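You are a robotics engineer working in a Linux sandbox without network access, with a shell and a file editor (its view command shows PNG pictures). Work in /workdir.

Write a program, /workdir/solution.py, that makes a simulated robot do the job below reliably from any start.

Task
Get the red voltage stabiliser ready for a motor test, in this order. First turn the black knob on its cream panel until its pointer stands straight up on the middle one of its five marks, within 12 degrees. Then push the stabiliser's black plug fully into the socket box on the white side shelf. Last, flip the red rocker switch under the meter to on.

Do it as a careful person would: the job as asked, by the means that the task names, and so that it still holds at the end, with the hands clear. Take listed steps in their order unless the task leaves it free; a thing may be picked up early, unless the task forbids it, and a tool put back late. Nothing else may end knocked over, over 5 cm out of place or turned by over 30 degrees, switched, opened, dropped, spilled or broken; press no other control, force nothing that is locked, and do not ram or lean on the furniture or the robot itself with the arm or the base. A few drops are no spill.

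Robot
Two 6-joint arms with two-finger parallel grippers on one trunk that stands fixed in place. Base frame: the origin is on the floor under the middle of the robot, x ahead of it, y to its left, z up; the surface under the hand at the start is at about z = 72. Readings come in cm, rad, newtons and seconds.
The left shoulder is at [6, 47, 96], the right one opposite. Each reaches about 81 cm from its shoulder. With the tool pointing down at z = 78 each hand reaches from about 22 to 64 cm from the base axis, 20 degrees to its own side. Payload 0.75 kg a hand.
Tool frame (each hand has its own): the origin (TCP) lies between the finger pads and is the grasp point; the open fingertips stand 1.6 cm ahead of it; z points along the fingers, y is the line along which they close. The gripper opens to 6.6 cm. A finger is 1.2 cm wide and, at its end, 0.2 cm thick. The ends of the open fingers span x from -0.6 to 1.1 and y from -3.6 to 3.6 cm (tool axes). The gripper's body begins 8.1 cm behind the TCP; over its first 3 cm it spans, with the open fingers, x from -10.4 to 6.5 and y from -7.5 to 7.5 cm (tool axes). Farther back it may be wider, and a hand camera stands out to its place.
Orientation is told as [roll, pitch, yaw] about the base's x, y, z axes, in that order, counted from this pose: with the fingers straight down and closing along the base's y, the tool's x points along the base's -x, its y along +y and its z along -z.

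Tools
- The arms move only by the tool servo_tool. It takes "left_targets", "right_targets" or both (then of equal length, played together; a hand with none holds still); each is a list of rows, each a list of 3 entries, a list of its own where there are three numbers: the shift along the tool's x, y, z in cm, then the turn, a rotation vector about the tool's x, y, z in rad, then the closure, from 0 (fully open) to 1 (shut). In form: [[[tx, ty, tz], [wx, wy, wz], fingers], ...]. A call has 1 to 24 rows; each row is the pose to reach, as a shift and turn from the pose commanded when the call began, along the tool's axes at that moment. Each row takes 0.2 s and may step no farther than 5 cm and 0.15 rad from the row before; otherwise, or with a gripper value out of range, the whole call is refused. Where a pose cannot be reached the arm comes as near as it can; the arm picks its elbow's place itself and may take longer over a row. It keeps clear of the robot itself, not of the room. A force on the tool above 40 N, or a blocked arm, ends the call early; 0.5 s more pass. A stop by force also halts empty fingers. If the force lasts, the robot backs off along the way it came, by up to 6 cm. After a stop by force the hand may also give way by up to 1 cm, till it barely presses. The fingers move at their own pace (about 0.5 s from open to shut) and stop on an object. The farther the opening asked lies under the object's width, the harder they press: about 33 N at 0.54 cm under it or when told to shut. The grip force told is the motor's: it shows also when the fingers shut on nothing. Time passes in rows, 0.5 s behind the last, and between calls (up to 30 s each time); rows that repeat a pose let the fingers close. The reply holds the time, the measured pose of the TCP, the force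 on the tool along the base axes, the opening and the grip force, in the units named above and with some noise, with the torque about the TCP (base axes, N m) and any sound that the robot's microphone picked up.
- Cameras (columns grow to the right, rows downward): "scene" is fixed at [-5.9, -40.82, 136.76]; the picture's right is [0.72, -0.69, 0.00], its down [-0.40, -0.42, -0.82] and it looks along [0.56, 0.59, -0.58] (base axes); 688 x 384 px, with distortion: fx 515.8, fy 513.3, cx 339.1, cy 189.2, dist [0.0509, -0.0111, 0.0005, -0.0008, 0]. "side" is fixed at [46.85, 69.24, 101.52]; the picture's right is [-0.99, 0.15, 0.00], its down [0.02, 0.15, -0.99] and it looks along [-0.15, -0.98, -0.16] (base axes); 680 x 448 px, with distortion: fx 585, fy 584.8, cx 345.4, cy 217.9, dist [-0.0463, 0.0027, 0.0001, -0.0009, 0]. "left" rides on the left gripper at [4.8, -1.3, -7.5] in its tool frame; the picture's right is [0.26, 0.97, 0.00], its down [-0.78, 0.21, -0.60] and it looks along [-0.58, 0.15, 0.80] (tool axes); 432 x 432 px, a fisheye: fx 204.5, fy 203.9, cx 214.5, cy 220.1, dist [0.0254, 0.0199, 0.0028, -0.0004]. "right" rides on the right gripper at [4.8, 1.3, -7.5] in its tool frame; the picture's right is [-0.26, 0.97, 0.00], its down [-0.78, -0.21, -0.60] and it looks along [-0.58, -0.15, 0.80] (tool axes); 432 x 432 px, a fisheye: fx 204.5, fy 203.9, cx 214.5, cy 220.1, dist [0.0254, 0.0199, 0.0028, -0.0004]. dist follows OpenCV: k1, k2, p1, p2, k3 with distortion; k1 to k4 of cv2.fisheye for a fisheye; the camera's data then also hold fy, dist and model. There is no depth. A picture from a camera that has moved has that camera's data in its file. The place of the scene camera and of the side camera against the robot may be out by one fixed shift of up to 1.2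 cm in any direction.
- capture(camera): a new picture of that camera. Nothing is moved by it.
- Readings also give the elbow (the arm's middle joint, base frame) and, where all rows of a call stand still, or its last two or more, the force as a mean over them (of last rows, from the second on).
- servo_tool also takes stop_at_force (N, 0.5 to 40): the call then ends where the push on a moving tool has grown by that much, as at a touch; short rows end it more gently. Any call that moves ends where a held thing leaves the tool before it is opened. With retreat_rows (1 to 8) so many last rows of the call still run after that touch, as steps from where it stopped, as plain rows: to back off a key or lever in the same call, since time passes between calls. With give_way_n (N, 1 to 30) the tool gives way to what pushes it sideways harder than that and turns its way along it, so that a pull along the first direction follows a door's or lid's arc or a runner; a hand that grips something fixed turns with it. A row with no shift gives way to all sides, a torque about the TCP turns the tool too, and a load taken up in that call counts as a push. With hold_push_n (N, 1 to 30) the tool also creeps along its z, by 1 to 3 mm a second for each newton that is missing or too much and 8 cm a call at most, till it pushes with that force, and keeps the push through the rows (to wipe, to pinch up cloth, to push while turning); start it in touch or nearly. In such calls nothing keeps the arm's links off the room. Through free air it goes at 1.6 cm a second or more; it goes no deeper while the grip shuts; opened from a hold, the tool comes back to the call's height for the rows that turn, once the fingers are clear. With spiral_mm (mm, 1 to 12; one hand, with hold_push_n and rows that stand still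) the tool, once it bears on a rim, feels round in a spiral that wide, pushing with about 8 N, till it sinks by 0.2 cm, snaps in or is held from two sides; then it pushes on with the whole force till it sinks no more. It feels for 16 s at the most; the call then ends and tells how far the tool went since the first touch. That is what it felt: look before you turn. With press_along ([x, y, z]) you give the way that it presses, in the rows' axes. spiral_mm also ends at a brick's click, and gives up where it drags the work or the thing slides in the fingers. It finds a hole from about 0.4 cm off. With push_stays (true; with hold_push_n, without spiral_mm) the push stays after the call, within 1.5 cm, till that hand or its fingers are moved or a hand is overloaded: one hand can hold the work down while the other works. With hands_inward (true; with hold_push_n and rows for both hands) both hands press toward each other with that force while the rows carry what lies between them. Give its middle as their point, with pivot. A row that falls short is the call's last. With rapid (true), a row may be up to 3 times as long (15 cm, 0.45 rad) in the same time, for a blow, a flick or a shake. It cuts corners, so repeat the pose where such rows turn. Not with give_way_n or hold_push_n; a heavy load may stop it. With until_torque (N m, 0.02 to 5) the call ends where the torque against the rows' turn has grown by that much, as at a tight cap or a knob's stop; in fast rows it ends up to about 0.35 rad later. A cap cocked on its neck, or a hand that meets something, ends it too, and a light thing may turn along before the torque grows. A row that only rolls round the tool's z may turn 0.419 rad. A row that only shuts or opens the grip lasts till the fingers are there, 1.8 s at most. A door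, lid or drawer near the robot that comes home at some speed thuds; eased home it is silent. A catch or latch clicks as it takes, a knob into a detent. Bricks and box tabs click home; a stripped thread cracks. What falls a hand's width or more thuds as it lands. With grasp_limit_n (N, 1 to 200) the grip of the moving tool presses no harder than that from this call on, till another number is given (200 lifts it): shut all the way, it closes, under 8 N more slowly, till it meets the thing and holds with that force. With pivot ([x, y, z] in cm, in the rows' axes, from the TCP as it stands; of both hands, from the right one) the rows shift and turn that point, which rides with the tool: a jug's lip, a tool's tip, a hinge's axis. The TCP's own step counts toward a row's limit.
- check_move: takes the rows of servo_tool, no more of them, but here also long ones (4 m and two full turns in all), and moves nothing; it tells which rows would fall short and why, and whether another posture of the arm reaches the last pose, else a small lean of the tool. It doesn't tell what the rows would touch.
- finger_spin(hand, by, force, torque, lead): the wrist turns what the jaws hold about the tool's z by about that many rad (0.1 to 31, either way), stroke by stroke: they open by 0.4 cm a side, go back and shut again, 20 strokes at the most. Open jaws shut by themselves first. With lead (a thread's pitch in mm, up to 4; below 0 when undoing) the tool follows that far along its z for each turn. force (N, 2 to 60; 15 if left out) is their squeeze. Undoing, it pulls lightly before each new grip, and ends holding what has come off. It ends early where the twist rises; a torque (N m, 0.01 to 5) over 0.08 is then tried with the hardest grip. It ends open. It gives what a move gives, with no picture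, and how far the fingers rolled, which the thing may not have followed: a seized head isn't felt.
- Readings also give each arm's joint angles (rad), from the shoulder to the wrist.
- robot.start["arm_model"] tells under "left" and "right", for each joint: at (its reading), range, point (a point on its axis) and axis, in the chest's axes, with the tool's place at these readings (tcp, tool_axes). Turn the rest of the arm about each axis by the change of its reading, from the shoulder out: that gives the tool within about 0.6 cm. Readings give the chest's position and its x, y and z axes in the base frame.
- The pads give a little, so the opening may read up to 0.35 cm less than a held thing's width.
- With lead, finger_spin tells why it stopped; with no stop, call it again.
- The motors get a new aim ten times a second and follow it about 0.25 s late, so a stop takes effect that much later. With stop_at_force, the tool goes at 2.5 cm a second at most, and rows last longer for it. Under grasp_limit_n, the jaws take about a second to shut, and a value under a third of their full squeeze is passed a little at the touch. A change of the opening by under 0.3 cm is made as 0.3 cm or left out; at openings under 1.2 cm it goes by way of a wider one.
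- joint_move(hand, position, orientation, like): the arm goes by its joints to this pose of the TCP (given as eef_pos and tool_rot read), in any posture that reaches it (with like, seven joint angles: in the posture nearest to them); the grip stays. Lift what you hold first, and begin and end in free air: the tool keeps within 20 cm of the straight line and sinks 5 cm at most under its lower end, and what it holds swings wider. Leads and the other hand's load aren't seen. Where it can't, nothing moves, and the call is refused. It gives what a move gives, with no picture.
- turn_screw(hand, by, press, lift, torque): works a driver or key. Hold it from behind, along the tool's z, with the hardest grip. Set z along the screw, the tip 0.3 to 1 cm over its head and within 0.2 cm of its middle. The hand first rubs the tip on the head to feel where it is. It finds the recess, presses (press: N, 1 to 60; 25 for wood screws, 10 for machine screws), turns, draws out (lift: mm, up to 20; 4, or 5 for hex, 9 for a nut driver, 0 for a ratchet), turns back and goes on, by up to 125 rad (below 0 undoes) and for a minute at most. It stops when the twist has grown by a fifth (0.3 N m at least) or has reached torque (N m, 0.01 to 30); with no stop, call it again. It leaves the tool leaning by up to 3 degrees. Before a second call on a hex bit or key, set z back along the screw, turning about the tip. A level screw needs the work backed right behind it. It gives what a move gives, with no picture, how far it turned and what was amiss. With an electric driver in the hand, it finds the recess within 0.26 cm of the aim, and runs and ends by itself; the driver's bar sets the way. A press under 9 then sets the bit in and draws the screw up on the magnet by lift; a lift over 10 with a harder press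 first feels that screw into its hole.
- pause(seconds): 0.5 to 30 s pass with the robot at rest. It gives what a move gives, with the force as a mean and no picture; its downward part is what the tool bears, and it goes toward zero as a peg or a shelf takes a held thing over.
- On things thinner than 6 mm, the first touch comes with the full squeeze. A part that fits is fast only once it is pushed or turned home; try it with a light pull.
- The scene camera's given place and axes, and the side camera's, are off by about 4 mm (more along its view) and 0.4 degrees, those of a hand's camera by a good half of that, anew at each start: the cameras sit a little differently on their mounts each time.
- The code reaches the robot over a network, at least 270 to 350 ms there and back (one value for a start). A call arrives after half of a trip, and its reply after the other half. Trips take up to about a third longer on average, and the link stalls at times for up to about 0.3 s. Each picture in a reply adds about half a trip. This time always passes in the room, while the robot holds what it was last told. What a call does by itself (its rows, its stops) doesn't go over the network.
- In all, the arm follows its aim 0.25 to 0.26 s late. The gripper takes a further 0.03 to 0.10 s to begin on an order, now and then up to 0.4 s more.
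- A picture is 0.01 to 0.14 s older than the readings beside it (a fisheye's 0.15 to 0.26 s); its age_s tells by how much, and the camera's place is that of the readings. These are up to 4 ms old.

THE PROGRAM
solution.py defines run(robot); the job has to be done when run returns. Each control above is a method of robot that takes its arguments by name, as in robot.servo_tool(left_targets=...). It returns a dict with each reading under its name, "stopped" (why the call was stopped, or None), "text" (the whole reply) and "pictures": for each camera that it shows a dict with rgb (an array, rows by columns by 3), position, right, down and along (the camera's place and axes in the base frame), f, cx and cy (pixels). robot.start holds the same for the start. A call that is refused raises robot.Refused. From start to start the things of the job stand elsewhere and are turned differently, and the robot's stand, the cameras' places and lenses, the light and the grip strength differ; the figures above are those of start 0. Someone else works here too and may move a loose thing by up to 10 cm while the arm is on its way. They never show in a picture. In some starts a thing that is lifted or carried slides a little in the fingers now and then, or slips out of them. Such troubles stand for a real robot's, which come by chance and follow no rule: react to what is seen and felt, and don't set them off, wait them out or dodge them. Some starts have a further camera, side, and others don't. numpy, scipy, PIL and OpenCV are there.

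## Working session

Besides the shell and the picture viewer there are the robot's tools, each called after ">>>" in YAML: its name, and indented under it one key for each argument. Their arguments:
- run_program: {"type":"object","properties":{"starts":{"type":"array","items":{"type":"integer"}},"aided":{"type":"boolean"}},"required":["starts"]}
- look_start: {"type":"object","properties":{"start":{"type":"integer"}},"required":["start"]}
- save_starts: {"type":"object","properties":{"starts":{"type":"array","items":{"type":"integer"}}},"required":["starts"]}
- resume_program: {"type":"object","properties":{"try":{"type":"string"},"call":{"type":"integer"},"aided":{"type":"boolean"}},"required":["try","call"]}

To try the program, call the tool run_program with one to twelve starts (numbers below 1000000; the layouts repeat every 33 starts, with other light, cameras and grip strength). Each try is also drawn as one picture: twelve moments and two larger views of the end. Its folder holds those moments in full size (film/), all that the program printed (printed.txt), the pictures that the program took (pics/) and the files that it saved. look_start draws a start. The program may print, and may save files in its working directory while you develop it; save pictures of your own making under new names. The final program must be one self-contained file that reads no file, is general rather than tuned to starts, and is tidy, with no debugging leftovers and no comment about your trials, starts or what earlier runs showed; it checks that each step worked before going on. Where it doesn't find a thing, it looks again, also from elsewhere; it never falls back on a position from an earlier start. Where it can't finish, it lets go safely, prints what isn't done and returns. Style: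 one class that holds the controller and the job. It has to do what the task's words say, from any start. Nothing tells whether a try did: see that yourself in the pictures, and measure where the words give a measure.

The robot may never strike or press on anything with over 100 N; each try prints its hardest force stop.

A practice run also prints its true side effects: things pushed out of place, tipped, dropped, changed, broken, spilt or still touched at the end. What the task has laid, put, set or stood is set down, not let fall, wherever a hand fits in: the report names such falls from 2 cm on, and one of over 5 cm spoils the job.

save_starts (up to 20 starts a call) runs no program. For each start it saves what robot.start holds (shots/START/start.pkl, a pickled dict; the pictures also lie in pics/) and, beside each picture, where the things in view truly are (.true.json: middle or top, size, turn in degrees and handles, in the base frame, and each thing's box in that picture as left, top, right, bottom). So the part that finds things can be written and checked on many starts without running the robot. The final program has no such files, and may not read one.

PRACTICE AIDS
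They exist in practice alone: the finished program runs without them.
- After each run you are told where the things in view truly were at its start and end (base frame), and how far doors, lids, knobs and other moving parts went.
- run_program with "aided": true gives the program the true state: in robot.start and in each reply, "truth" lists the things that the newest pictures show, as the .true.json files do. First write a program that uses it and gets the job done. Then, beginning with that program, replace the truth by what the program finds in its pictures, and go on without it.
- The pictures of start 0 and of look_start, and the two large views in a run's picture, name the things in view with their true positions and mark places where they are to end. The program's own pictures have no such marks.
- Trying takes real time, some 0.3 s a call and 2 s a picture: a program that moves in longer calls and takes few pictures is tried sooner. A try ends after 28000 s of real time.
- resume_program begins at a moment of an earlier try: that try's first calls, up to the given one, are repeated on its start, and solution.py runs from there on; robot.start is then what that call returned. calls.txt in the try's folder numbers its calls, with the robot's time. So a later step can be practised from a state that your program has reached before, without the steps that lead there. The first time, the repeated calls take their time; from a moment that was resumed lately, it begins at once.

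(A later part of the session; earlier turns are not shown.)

```bash
cd /workdir; mkdir -p dev; cat > dev/summ.py <<'E'
import json,pickle,glob,numpy as np
for s in range(33):
    d=pickle.load(open(f'shots/{s}/start.pkl','rb'))
    T={}
    for f in glob.glob(f'shots/{s}/pics/*.true.json'):
        for t in json.load(open(f))['things']: T[t['name']]=t
    k=T.get('boost knob');p=T.get('stabiliser plug');so=T.get('socket');sw=T.get('stabiliser switch');v=T.get('voltage stabiliser')
    print(s,'knob',k['centre'],k['axis'],k['now'],k['shut_open'],'plug',p['centre'],p['yaw'],p['tilt'],p['size'],'sock',so['centre'],so['yaw'],'sw',sw['centre'],sw['now'],'vs',v['centre'],v['yaw'],v['size'])
for s in range(33):
    d=pickle.load(open(f'shots/{s}/start.pkl','rb'))
    print(s,d['left_eef_pos'],d['right_eef_pos'],d['chest position'],list(d['pictures']),[ (np.round(d['pictures'][c]['position']).tolist(),d['pictures'][c]['rgb'].shape,d['pictures'][c]['f']) for c in d['pictures']], d['arm_model']['left']['point'][0])
E
python3 dev/summ.py
```

```text
0 knob [44.1, -19.7, 79.6] [0.77, -0.64, 0.0] 0.0 [0.0, 160.0] plug [38.7, 3.3, 74.0] -127.0 2 [3.4, 4.5, 4.0] sock [57.3, 6.4, 72.5] 45.0 sw [51.9, -11.1, 75.6] -12.0 vs [58.6, -26.3, 80.6] 50.0 [21.5, 30.1, 17.2]
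1 knob [40.5, -16.1, 79.6] [0.77, -0.64, 0.0] 0.0 [0.0, 160.0] plug [40.8, -5.9, 74.0] -155.0 1 [3.4, 4.5, 4.0] sock [53.7, 9.9, 72.5] 45.0 sw [48.4, -7.6, 75.6] -12.0 vs [55.1, -22.8, 80.6] 50.0 [21.5, 30.1, 17.2]
2 knob [55.1, -7.7, 79.6] [1.0, 0.09, 0.0] 0.0 [0.0, 160.0] plug [33.2, 1.0, 74.0] 61.0 1 [3.4, 4.5, 4.0] sock [46.0, 20.0, 72.5] 90.0 sw [54.5, 3.9, 75.6] -12.0 vs [70.1, -2.2, 80.6] 95.0 [21.5, 30.1, 17.2]
3 knob [47.6, -16.1, 79.6] [0.77, -0.64, 0.0] 0.0 [0.0, 160.0] plug [39.3, -1.9, 74.0] 123.0 0 [3.4, 4.5, 4.0] sock [60.8, 9.9, 72.5] 45.0 sw [55.4, -7.5, 75.6] -12.0 vs [62.2, -22.8, 80.6] 50.0 [21.5, 30.1, 17.2]
4 knob [44.1, -19.7, 79.6] [0.77, -0.64, 0.0] 0.0 [0.0, 160.0] plug [35.4, 5.8, 74.0] -10.0 2 [3.4, 4.5, 4.0] sock [57.3, 6.4, 72.5] 45.0 sw [51.9, -11.1, 75.6] -12.0 vs [58.6, -26.3, 80.6] 50.0 [21.5, 30.1, 17.2]
5 knob [40.5, -16.1, 79.6] [0.77, -0.64, 0.0] 0.0 [0.0, 160.0] plug [36.3, -12.6, 74.0] -158.0 1 [3.4, 4.5, 4.0] sock [53.7, 9.9, 72.5] 45.0 sw [48.4, -7.6, 75.6] -12.0 vs [55.1, -22.8, 80.6] 50.0 [21.5, 30.1, 17.2]
6 knob [44.1, -12.6, 79.6] [0.77, -0.64, 0.0] 0.0 [0.0, 160.0] plug [40.5, -4.7, 74.0] 175.0 1 [3.4, 4.5, 4.0] sock [57.3, 13.4, 72.5] 45.0 sw [51.9, -4.0, 75.6] -12.0 vs [58.6, -19.3, 80.6] 50.0 [21.5, 30.1, 17.2]
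7 knob [40.5, -16.1, 79.6] [0.77, -0.64, 0.0] 0.0 [0.0, 160.0] plug [30.1, -2.0, 74.0] 148.0 1 [3.4, 4.5, 4.0] sock [53.7, 9.9, 72.5] 45.0 sw [48.4, -7.6, 75.6] -12.0 vs [55.1, -22.8, 80.6] 50.0 [21.5, 30.1, 17.2]
8 knob [40.5, -16.1, 79.6] [0.77, -0.64, 0.0] 0.0 [0.0, 160.0] plug [43.4, -2.7, 74.0] -135.0 0 [3.4, 4.5, 4.0] sock [53.7, 9.9, 72.5] 45.0 sw [48.4, -7.6, 75.6] -12.0 vs [55.1, -22.8, 80.6] 50.0 [21.5, 30.1, 17.2]
9 knob [44.1, -19.7, 79.6] [0.77, -0.64, 0.0] 0.0 [0.0, 160.0] plug [37.9, -10.3, 74.0] -159.0 1 [3.4, 4.5, 4.0] sock [57.3, 6.4, 72.5] 45.0 sw [51.9, -11.1, 75.6] -12.0 vs [58.6, -26.3, 80.6] 50.0 [21.5, 30.1, 17.2]
10 knob [40.5, -16.1, 79.6] [0.77, -0.64, 0.0] 0.0 [0.0, 160.0] plug [39.3, -5.1, 74.0] 17.0 0 [3.4, 4.5, 4.0] sock [53.7, 9.9, 72.5] 45.0 sw [48.4, -7.5, 75.6] -12.0 vs [55.1, -22.8, 80.6] 50.0 [21.5, 30.1, 17.2]
11 knob [40.5, -16.1, 79.6] [0.77, -0.64, 0.0] 0.0 [0.0, 160.0] plug [35.8, 0.8, 74.0] 111.0 0 [3.4, 4.5, 4.0] sock [53.7, 9.9, 72.5] 45.0 sw [48.4, -7.6, 75.6] -12.0 vs [55.1, -22.8, 80.6] 50.0 [21.5, 30.1, 17.2]
12 knob [40.5, -16.1, 79.6] [0.77, -0.64, 0.0] 0.0 [0.0, 160.0] plug [31.3, -2.5, 74.0] -158.0 1 [3.4, 4.5, 4.0] sock [53.7, 9.9, 72.5] 45.0 sw [48.4, -7.5, 75.6] -12.0 vs [55.1, -22.8, 80.6] 50.0 [21.5, 30.1, 17.2]
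13 knob [47.6, -16.1, 79.6] [0.77, -0.64, 0.0] 0.0 [0.0, 160.0] plug [32.7, -1.8, 74.0] 135.0 1 [3.4, 4.5, 4.0] sock [60.8, 9.9, 72.5] 45.0 sw [55.4, -7.6, 75.6] -12.0 vs [62.2, -22.8, 80.6] 50.0 [21.5, 30.1, 17.2]
14 knob [37.0, -19.7, 79.6] [0.77, -0.64, 0.0] 0.0 [0.0, 160.0] plug [34.9, -13.3, 74.0] -139.0 2 [3.4, 4.5, 4.0] sock [50.2, 6.4, 72.5] 45.0 sw [44.8, -11.1, 75.6] -12.0 vs [51.5, -26.3, 80.6] 50.0 [21.5, 30.1, 17.2]
15 knob [44.1, -12.6, 79.6] [0.77, -0.64, 0.0] 0.0 [0.0, 160.0] plug [38.9, -3.1, 73.9] 15.0 5 [3.4, 4.5, 4.0] sock [57.3, 13.4, 72.5] 45.0 sw [51.9, -4.0, 75.6] -12.0 vs [58.6, -19.3, 80.6] 50.0 [21.5, 30.1, 17.2]
16 knob [40.5, -16.1, 79.6] [0.77, -0.64, 0.0] 0.0 [0.0, 160.0] plug [36.0, 7.2, 74.0] 144.0 0 [3.4, 4.5, 4.0] sock [53.7, 9.9, 72.5] 45.0 sw [48.4, -7.6, 75.6] -12.0 vs [55.1, -22.8, 80.6] 50.0 [21.5, 30.1, 17.2]
17 knob [40.1, 12.3, 79.6] [1.0, 0.09, 0.0] 0.0 [0.0, 160.0] plug [28.6, 25.6, 74.0] 75.0 1 [3.4, 4.5, 4.0] sock [31.0, 40.0, 72.5] 90.0 sw [39.5, 23.9, 75.6] -12.0 vs [55.1, 17.8, 80.6] 95.0 [21.5, 30.1, 17.2]
18 knob [40.5, -16.1, 79.6] [0.77, -0.64, 0.0] 0.0 [0.0, 160.0] plug [31.7, -10.2, 73.9] 14.0 9 [3.4, 4.5, 4.0] sock [53.7, 9.9, 72.5] 45.0 sw [48.4, -7.6, 75.6] -12.0 vs [55.1, -22.8, 80.6] 50.0 [21.5, 30.1, 17.2]
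19 knob [55.1, -7.7, 79.6] [1.0, 0.09, 0.0] 0.0 [0.0, 160.0] plug [29.5, -1.7, 74.0] 153.0 0 [3.4, 4.5, 4.0] sock [46.0, 20.0, 72.5] 90.0 sw [54.5, 3.9, 75.6] -12.0 vs [70.1, -2.2, 80.6] 95.0 [21.5, 30.1, 17.2]
20 knob [40.5, -16.1, 79.6] [0.77, -0.64, 0.0] 0.0 [0.0, 160.0] plug [32.9, -13.5, 73.8] 9.0 10 [3.4, 4.5, 4.0] sock [53.7, 9.9, 72.5] 45.0 sw [48.4, -7.6, 75.6] -12.0 vs [55.1, -22.8, 80.6] 50.0 [21.5, 30.1, 17.2]
21 knob [44.1, -19.7, 79.6] [0.77, -0.64, 0.0] 0.0 [0.0, 160.0] plug [29.0, -2.7, 74.1] -5.0 3 [3.4, 4.5, 4.0] sock [57.3, 6.4, 72.5] 45.0 sw [51.9, -11.1, 75.6] -12.0 vs [58.6, -26.3, 80.6] 50.0 [21.5, 30.1, 17.2]
22 knob [44.1, -12.6, 79.6] [0.77, -0.64, 0.0] 0.0 [0.0, 160.0] plug [42.5, 5.3, 74.0] 26.0 2 [3.4, 4.5, 4.0] sock [57.3, 13.4, 72.5] 45.0 sw [51.9, -4.0, 75.6] -12.0 vs [58.6, -19.3, 80.6] 50.0 [21.5, 30.1, 17.2]
23 knob [40.5, -16.1, 79.6] [0.77, -0.64, 0.0] 0.0 [0.0, 160.0] plug [36.4, -4.5, 74.0] -75.0 1 [3.4, 4.5, 4.0] sock [53.7, 9.9, 72.5] 45.0 sw [48.4, -7.5, 75.6] -12.0 vs [55.1, -22.8, 80.6] 50.0 [21.5, 30.1, 17.2]
24 knob [44.1, -19.7, 79.6] [0.77, -0.64, 0.0] 0.0 [0.0, 160.0] plug [33.6, 2.9, 74.0] 121.0 1 [3.4, 4.5, 4.0] sock [57.3, 6.4, 72.5] 45.0 sw [51.9, -11.1, 75.6] -12.0 vs [58.6, -26.3, 80.6] 50.0 [21.5, 30.1, 17.2]
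25 knob [40.5, -23.2, 79.6] [0.77, -0.64, 0.0] 0.0 [0.0, 160.0] plug [33.0, 2.1, 74.0] 164.0 0 [3.4, 4.5, 4.0] sock [53.7, 2.8, 72.5] 45.0 sw [48.4, -14.6, 75.6] -12.0 vs [55.1, -29.9, 80.6] 50.0 [21.5, 30.1, 17.2]
26 knob [40.5, -16.1, 79.6] [0.77, -0.64, 0.0] 0.0 [0.0, 160.0] plug [32.5, -5.9, 74.0] 178.0 1 [3.4, 4.5, 4.0] sock [53.7, 9.9, 72.5] 45.0 sw [48.4, -7.6, 75.6] -12.0 vs [55.1, -22.8, 80.6] 50.0 [21.5, 30.1, 17.2]
27 knob [40.5, -23.2, 79.6] [0.77, -0.64, 0.0] 0.0 [0.0, 160.0] plug [33.0, 3.2, 74.0] 110.0 1 [3.4, 4.5, 4.0] sock [53.7, 2.8, 72.5] 45.0 sw [48.4, -14.6, 75.6] -12.0 vs [55.1, -29.9, 80.6] 50.0 [21.5, 30.1, 17.2]
28 knob [40.5, -16.1, 79.6] [0.77, -0.64, 0.0] 0.0 [0.0, 160.0] plug [36.7, -5.5, 74.0] 2.0 2 [3.4, 4.5, 4.0] sock [53.7, 9.9, 72.5] 45.0 sw [48.4, -7.5, 75.6] -12.0 vs [55.1, -22.8, 80.6] 50.0 [21.5, 30.1, 17.2]
29 knob [40.5, -16.1, 79.6] [0.77, -0.64, 0.0] 0.0 [0.0, 160.0] plug [33.6, -11.6, 74.0] -103.0 1 [3.4, 4.5, 4.0] sock [53.7, 9.9, 72.5] 45.0 sw [48.4, -7.6, 75.6] -12.0 vs [55.1, -22.8, 80.6] 50.0 [21.5, 30.1, 17.2]
30 knob [40.5, -16.1, 79.6] [0.77, -0.64, 0.0] 0.0 [0.0, 160.0] plug [41.4, -3.6, 74.0] -138.0 0 [3.4, 4.5, 4.0] sock [53.7, 9.9, 72.5] 45.0 sw [48.4, -7.6, 75.6] -12.0 vs [55.1, -22.8, 80.6] 50.0 [21.5, 30.1, 17.2]
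31 knob [40.5, -16.1, 79.6] [0.77, -0.64, 0.0] 0.0 [0.0, 160.0] plug [32.8, 2.3, 74.0] 65.0 0 [3.4, 4.5, 4.0] sock [53.7, 9.9, 72.5] 45.0 sw [48.4, -7.6, 75.6] -12.0 vs [55.1, -22.8, 80.6] 50.0 [21.5, 30.1, 17.2]
32 knob [44.1, -12.6, 79.6] [0.77, -0.64, 0.0] 0.0 [0.0, 160.0] plug [32.6, -0.9, 74.0] 94.0 1 [3.4, 4.5, 4.0] sock [57.3, 13.4, 72.5] 45.0 sw [51.9, -4.0, 75.6] -12.0 vs [58.6, -19.3, 80.6] 50.0 [21.5, 30.1, 17.2]
0 [39.06, 14.85, 97.85] [37.03, -19.41, 99.98] [-0.01, 0.02, 96.01] ['scene', 'right', 'left', 'side'] [([-6.0, -41.0, 137.0], (384, 688, 3), 515.8), ([32.0, -18.0, 107.0], (432, 432, 3), 204.5), ([34.0, 14.0, 105.0], (432, 432, 3), 204.5), ([47.0, 69.0, 102.0], (448, 680, 3), 585.0)] [6.0, 47.0, -4.81]
1 [33.48, 11.45, 102.91] [31.82, -15.56, 104.86] [0.02, 0.0, 96.0] ['scene', 'right', 'left', 'side'] [([73.0, 13.0, 149.0], (384, 688, 3), 442.0), ([27.0, -14.0, 112.0], (432, 432, 3), 204.5), ([29.0, 10.0, 110.0], (432, 432, 3), 204.5), ([58.0, 63.0, 114.0], (448, 680, 3), 585.0)] [6.0, 47.0, -4.8]
2 [35.82, 21.44, 98.19] [39.19, -14.2, 94.18] [0.0, -0.0, 96.0] ['scene', 'right', 'left', 'side'] [([3.0, 38.0, 148.0], (384, 688, 3), 515.8), ([34.0, -13.0, 102.0], (432, 432, 3), 204.5), ([31.0, 20.0, 106.0], (432, 432, 3), 204.5), ([-14.0, -51.0, 103.0], (448, 680, 3), 585.0)] [6.0, 47.0, -4.8]
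3 [40.17, 11.54, 96.61] [40.22, -24.32, 101.18] [-0.02, 0.0, 96.0] ['scene', 'right', 'left', 'side'] [([72.0, 54.0, 125.0], (384, 688, 3), 515.8), ([36.0, -23.0, 109.0], (432, 432, 3), 204.5), ([35.0, 10.0, 104.0], (432, 432, 3), 204.5), ([7.0, 60.0, 115.0], (448, 680, 3), 585.0)] [6.0, 47.0, -4.8]
4 [32.68, 13.69, 104.74] [45.77, -31.48, 99.38] [0.01, -0.02, 95.99] ['scene', 'right', 'left', 'side'] [([-9.0, -50.0, 128.0], (384, 688, 3), 515.8), ([41.0, -30.0, 107.0], (432, 432, 3), 204.5), ([28.0, 12.0, 112.0], (432, 432, 3), 204.5), ([53.0, 69.0, 102.0], (448, 680, 3), 585.0)] [6.0, 47.0, -4.8]
5 [40.5, 10.31, 94.1] [35.48, -22.18, 103.86] [-0.02, 0.01, 95.98] ['scene', 'right', 'left', 'side'] [([4.0, -33.0, 148.0], (384, 688, 3), 515.8), ([31.0, -21.0, 111.0], (432, 432, 3), 204.5), ([36.0, 9.0, 102.0], (432, 432, 3), 204.5), ([34.0, 69.0, 110.0], (448, 680, 3), 585.0)] [6.0, 47.0, -4.8]
6 [32.71, 13.5, 99.17] [33.46, -11.59, 102.27] [0.01, 0.01, 96.0] ['scene', 'right', 'left', 'side'] [([-6.0, -43.0, 128.0], (384, 688, 3), 515.8), ([29.0, -10.0, 110.0], (432, 432, 3), 204.5), ([28.0, 12.0, 107.0], (432, 432, 3), 204.5), ([40.0, 72.0, 110.0], (448, 680, 3), 585.0)] [6.0, 47.0, -4.8]
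7 [33.5, 11.67, 102.45] [35.44, -22.24, 101.26] [0.0, -0.0, 96.0] ['scene', 'right', 'left', 'side'] [([-12.0, -41.0, 130.0], (384, 688, 3), 515.8), ([31.0, -21.0, 109.0], (432, 432, 3), 204.5), ([29.0, 10.0, 110.0], (432, 432, 3), 204.5), ([66.0, 63.0, 102.0], (448, 680, 3), 585.0)] [6.0, 47.0, -4.8]
8 [32.98, 12.94, 103.41] [37.16, -19.26, 102.65] [-0.0, -0.0, 95.99] ['scene', 'right', 'left', 'side'] [([-2.0, -36.0, 143.0], (384, 688, 3), 515.8), ([32.0, -18.0, 110.0], (432, 432, 3), 204.5), ([28.0, 12.0, 111.0], (432, 432, 3), 204.5), ([24.0, 70.0, 106.0], (448, 680, 3), 585.0)] [6.0, 47.0, -4.81]
9 [35.04, 4.91, 100.98] [38.08, -23.1, 104.27] [-0.0, -0.01, 96.0] ['scene', 'right', 'left', 'side'] [([61.0, 51.0, 131.0], (384, 688, 3), 515.8), ([33.0, -22.0, 112.0], (432, 432, 3), 204.5), ([30.0, 4.0, 109.0], (432, 432, 3), 204.5), ([-18.0, -43.0, 116.0], (448, 680, 3), 585.0)] [6.0, 47.0, -4.81]
10 [38.78, 15.69, 97.64] [36.35, -20.76, 103.42] [-0.0, 0.01, 96.0] ['scene', 'right', 'left', 'side'] [([72.0, 19.0, 149.0], (384, 688, 3), 449.3), ([32.0, -19.0, 111.0], (432, 432, 3), 204.5), ([34.0, 14.0, 105.0], (432, 432, 3), 204.5), ([53.0, 67.0, 106.0], (448, 680, 3), 585.0)] [6.0, 47.0, -4.8]
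11 [33.56, 11.21, 100.24] [37.21, -19.07, 98.98] [-0.01, -0.01, 96.0] ['scene', 'right', 'left', 'side'] [([5.0, -34.0, 148.0], (384, 688, 3), 515.8), ([33.0, -18.0, 106.0], (432, 432, 3), 204.5), ([29.0, 10.0, 108.0], (432, 432, 3), 204.5), ([68.0, 62.0, 101.0], (448, 680, 3), 585.0)] [6.0, 47.0, -4.81]
12 [33.63, 11.14, 103.17] [36.33, -20.74, 104.14] [0.0, -0.02, 96.01] ['scene', 'right', 'left', 'side'] [([8.0, -37.0, 147.0], (384, 688, 3), 515.8), ([32.0, -19.0, 112.0], (432, 432, 3), 204.5), ([29.0, 10.0, 111.0], (432, 432, 3), 204.5), ([63.0, 63.0, 110.0], (448, 680, 3), 585.0)] [6.0, 47.0, -4.8]
13 [34.03, 9.74, 99.8] [37.36, -18.69, 95.87] [-0.01, -0.0, 96.0] ['scene', 'right', 'left', 'side'] [([48.0, 45.0, 151.0], (384, 688, 3), 515.8), ([33.0, -17.0, 103.0], (432, 432, 3), 204.5), ([29.0, 8.0, 107.0], (432, 432, 3), 204.5), ([-11.0, -51.0, 116.0], (448, 680, 3), 585.0)] [6.0, 47.0, -4.8]
14 [28.36, 6.19, 104.61] [41.44, -25.35, 103.05] [0.01, 0.02, 96.0] ['scene', 'right', 'left', 'side'] [([-12.0, -48.0, 131.0], (384, 688, 3), 515.8), ([37.0, -24.0, 111.0], (432, 432, 3), 204.5), ([24.0, 5.0, 112.0], (432, 432, 3), 204.5), ([47.0, 67.0, 104.0], (448, 680, 3), 585.0)] [6.0, 47.0, -4.81]
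15 [36.96, 19.5, 98.4] [37.06, -19.39, 100.47] [0.0, 0.01, 96.02] ['scene', 'right', 'left', 'side'] [([92.0, 77.0, 145.0], (384, 688, 3), 515.8), ([32.0, -18.0, 108.0], (432, 432, 3), 204.5), ([32.0, 18.0, 106.0], (432, 432, 3), 204.5), ([23.0, 68.0, 117.0], (448, 680, 3), 585.0)] [6.0, 47.0, -4.8]
16 [33.89, 10.12, 98.6] [37.1, -19.24, 95.31] [-0.0, 0.01, 95.99] ['scene', 'right', 'left', 'side'] [([32.0, 64.0, 127.0], (384, 688, 3), 515.8), ([32.0, -18.0, 103.0], (432, 432, 3), 204.5), ([29.0, 9.0, 106.0], (432, 432, 3), 204.5), ([-21.0, -43.0, 117.0], (448, 680, 3), 585.0)] [6.0, 47.0, -4.8]
17 [23.41, 34.7, 102.01] [28.84, 1.76, 91.72] [0.01, -0.0, 96.0] ['scene', 'right', 'left', 'side'] [([-2.0, 76.0, 125.0], (384, 688, 3), 515.8), ([24.0, 3.0, 99.0], (432, 432, 3), 204.5), ([19.0, 33.0, 110.0], (432, 432, 3), 204.5), ([13.0, -51.0, 107.0], (448, 680, 3), 585.0)] [6.0, 47.0, -4.8]
18 [28.2, 6.8, 104.69] [36.34, -20.63, 104.88] [0.01, -0.01, 96.0] ['scene', 'right', 'left', 'side'] [([-12.0, -33.0, 137.0], (384, 688, 3), 515.8), ([32.0, -19.0, 112.0], (432, 432, 3), 204.5), ([23.0, 5.0, 112.0], (432, 432, 3), 204.5), ([63.0, 63.0, 106.0], (448, 680, 3), 585.0)] [6.0, 47.0, -4.8]
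19 [39.3, 14.09, 96.22] [32.49, -13.87, 102.83] [-0.02, -0.01, 96.01] ['scene', 'right', 'left', 'side'] [([52.0, -38.0, 146.0], (384, 688, 3), 490.2), ([28.0, -12.0, 110.0], (432, 432, 3), 204.5), ([35.0, 13.0, 104.0], (432, 432, 3), 204.5), ([-10.0, -54.0, 112.0], (448, 680, 3), 585.0)] [6.0, 47.0, -4.8]
20 [34.3, 8.7, 98.54] [37.52, -18.39, 94.29] [-0.0, -0.0, 96.0] ['scene', 'right', 'left', 'side'] [([-15.0, -32.0, 135.0], (384, 688, 3), 515.8), ([33.0, -17.0, 102.0], (432, 432, 3), 204.5), ([30.0, 7.0, 106.0], (432, 432, 3), 204.5), ([30.0, 67.0, 117.0], (448, 680, 3), 585.0)] [6.0, 47.0, -4.81]
21 [39.85, 12.7, 96.55] [36.75, -19.98, 102.6] [-0.01, 0.0, 96.0] ['scene', 'right', 'left', 'side'] [([69.0, 51.0, 131.0], (384, 688, 3), 515.8), ([32.0, -19.0, 110.0], (432, 432, 3), 204.5), ([35.0, 11.0, 104.0], (432, 432, 3), 204.5), ([9.0, 68.0, 106.0], (448, 680, 3), 585.0)] [6.0, 47.0, -4.8]
22 [33.05, 12.71, 102.67] [38.89, -15.2, 98.1] [-0.01, 0.01, 95.98] ['scene', 'right', 'left', 'side'] [([75.0, 67.0, 167.0], (384, 688, 3), 515.8), ([34.0, -14.0, 106.0], (432, 432, 3), 204.5), ([28.0, 11.0, 110.0], (432, 432, 3), 204.5), ([39.0, 74.0, 104.0], (448, 680, 3), 585.0)] [6.0, 47.0, -4.8]
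23 [39.25, 14.28, 96.27] [43.11, -25.05, 96.45] [0.0, -0.0, 96.01] ['scene', 'right', 'left', 'side'] [([3.0, -32.0, 151.0], (384, 688, 3), 501.2), ([38.0, -24.0, 104.0], (432, 432, 3), 204.5), ([35.0, 13.0, 104.0], (432, 432, 3), 204.5), ([39.0, 68.0, 112.0], (448, 680, 3), 585.0)] [6.0, 47.0, -4.8]
24 [34.7, 7.0, 100.21] [37.36, -18.72, 98.39] [-0.02, 0.01, 96.0] ['scene', 'right', 'left', 'side'] [([73.0, 85.0, 145.0], (384, 688, 3), 515.8), ([33.0, -17.0, 106.0], (432, 432, 3), 204.5), ([30.0, 6.0, 108.0], (432, 432, 3), 204.5), ([-17.0, -49.0, 113.0], (448, 680, 3), 585.0)] [6.0, 47.0, -4.81]
25 [34.8, 6.48, 99.28] [38.03, -29.28, 103.81] [0.01, 0.0, 95.99] ['scene', 'right', 'left', 'side'] [([-11.0, -49.0, 130.0], (384, 688, 3), 515.8), ([33.0, -28.0, 111.0], (432, 432, 3), 204.5), ([30.0, 5.0, 107.0], (432, 432, 3), 204.5), ([66.0, 56.0, 116.0], (448, 680, 3), 585.0)] [6.0, 47.0, -4.8]
26 [38.22, 16.9, 94.83] [39.78, -20.11, 97.76] [-0.01, -0.01, 96.0] ['scene', 'right', 'left', 'side'] [([-29.0, -51.0, 163.0], (384, 688, 3), 515.8), ([35.0, -19.0, 105.0], (432, 432, 3), 204.5), ([34.0, 16.0, 102.0], (432, 432, 3), 204.5), ([63.0, 61.0, 115.0], (448, 680, 3), 585.0)] [6.0, 47.0, -4.8]
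27 [34.75, 6.73, 97.0] [44.17, -29.37, 95.07] [0.0, -0.01, 96.0] ['scene', 'right', 'left', 'side'] [([-3.0, -46.0, 139.0], (384, 688, 3), 515.8), ([40.0, -28.0, 103.0], (432, 432, 3), 204.5), ([30.0, 5.0, 105.0], (432, 432, 3), 204.5), ([65.0, 56.0, 113.0], (448, 680, 3), 585.0)] [6.0, 47.0, -4.8]
28 [39.31, 14.17, 96.61] [40.08, -24.69, 94.48] [0.02, 0.0, 95.99] ['scene', 'right', 'left', 'side'] [([-7.0, -49.0, 131.0], (384, 688, 3), 515.8), ([35.0, -23.0, 102.0], (432, 432, 3), 204.5), ([35.0, 13.0, 104.0], (432, 432, 3), 204.5), ([19.0, 103.0, 113.0], (448, 680, 3), 585.0)] [6.0, 47.0, -4.8]
29 [39.6, 13.44, 94.79] [37.16, -19.18, 102.02] [-0.01, 0.0, 96.01] ['scene', 'right', 'left', 'side'] [([-2.0, -29.0, 147.0], (384, 688, 3), 495.5), ([32.0, -18.0, 109.0], (432, 432, 3), 204.5), ([35.0, 12.0, 102.0], (432, 432, 3), 204.5), ([35.0, 71.0, 105.0], (448, 680, 3), 585.0)] [6.0, 47.0, -4.81]
30 [38.06, 17.38, 95.3] [31.73, -15.76, 103.11] [0.01, 0.0, 95.99] ['scene', 'right', 'left', 'side'] [([-12.0, -36.0, 134.0], (384, 688, 3), 515.8), ([27.0, -14.0, 111.0], (432, 432, 3), 204.5), ([33.0, 16.0, 103.0], (432, 432, 3), 204.5), ([-2.0, 92.0, 133.0], (448, 680, 3), 585.0)] [6.0, 47.0, -4.8]
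31 [33.58, 11.15, 99.19] [37.69, -18.01, 97.1] [0.01, -0.01, 96.01] ['scene', 'right', 'left', 'side'] [([5.0, -33.0, 150.0], (384, 688, 3), 515.8), ([33.0, -17.0, 105.0], (432, 432, 3), 204.5), ([29.0, 10.0, 107.0], (432, 432, 3), 204.5), ([54.0, 66.0, 116.0], (448, 680, 3), 585.0)] [6.0, 47.0, -4.8]
32 [37.17, 19.23, 102.89] [33.79, -10.61, 104.55] [-0.02, 0.01, 96.02] ['scene', 'right', 'left', 'side'] [([59.0, 50.0, 142.0], (384, 688, 3), 515.8), ([29.0, -9.0, 112.0], (432, 432, 3), 204.5), ([32.0, 18.0, 110.0], (432, 432, 3), 204.5), ([18.0, 108.0, 116.0], (448, 680, 3), 585.0)] [6.0, 47.0, -4.8]
```

```bash
cd /workdir; cat > dev/mont.py <<'E'
import sys,cv2,numpy as np
def mont(files,out,cols,scale=1.0,labels=None):
    ims=[cv2.imread(f) if isinstance(f,str) else f for f in files]
    ims=[cv2.resize(i,None,fx=scale,fy=scale,interpolation=cv2.INTER_AREA if scale<1 else cv2.INTER_CUBIC) for i in ims]
    h=max(i.shape[0] for i in ims);w=max(i.shape[1] for i in ims)
    rows=(len(ims)+cols-1)//cols
    M=np.zeros((rows*h,cols*w,3),np.uint8)
    for k,i in enumerate(ims):
        r,c=divmod(k,cols);M[r*h:r*h+i.shape[0],c*w:c*w+i.shape[1]]=i
        if labels: cv2.putText(M,str(labels[k]),(c*w+3,r*h+15),0,0.5,(0,255,255),1)
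    cv2.imwrite(out,M)
if __name__=='__main__':
    mont(sys.argv[4:],sys.argv[1],int(sys.argv[2]),float(sys.argv[3]),[f.split('/')[-1] for f in sys.argv[4:]])
E
python3 dev/mont.py dev/m.png 2 1.5 shots/0/pics/000_scene.png shots/0/pics/000_side.png shots/0/pics/000_left.png shots/0/pics/000_right.png
```

```text
(no output)
```

View /workdir/dev/m.png

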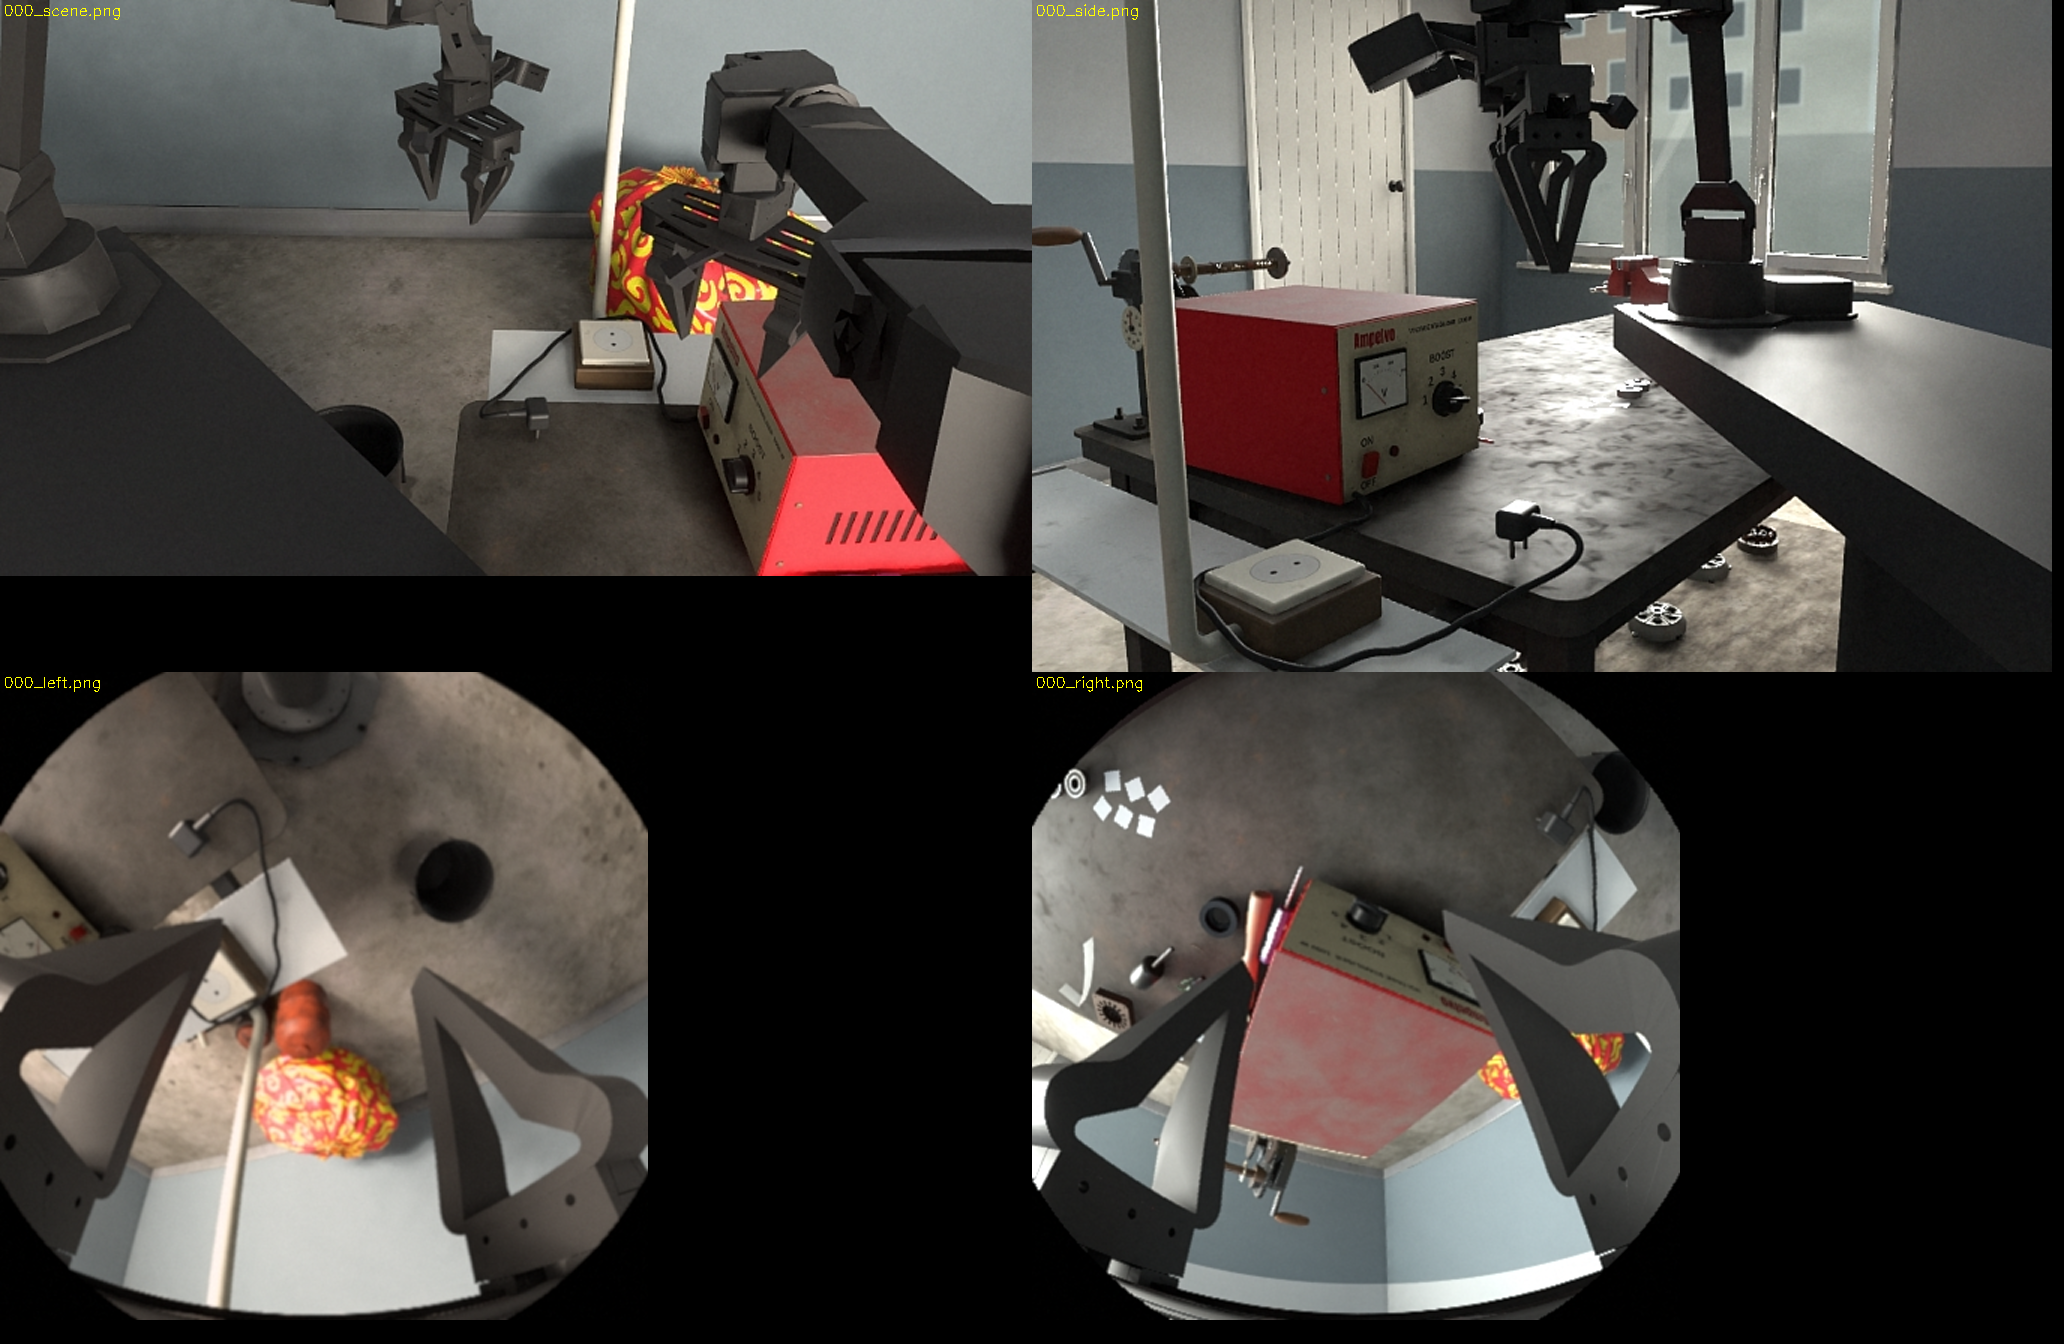

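```bash
cd /workdir; python3 - <<'E'
import sys; sys.path.insert(0,'dev')
from mont import mont
S=[1,2,3,5,9,13,15,16,17,19,22,26]
mont([f'shots/{s}/pics/000_scene.png' for s in S],'dev/m.png',3,1.0,S)
mont([f'shots/{s}/pics/000_side.png' for s in S],'dev/m2.png',3,1.0,S)
E
```

```text
(no output)
```

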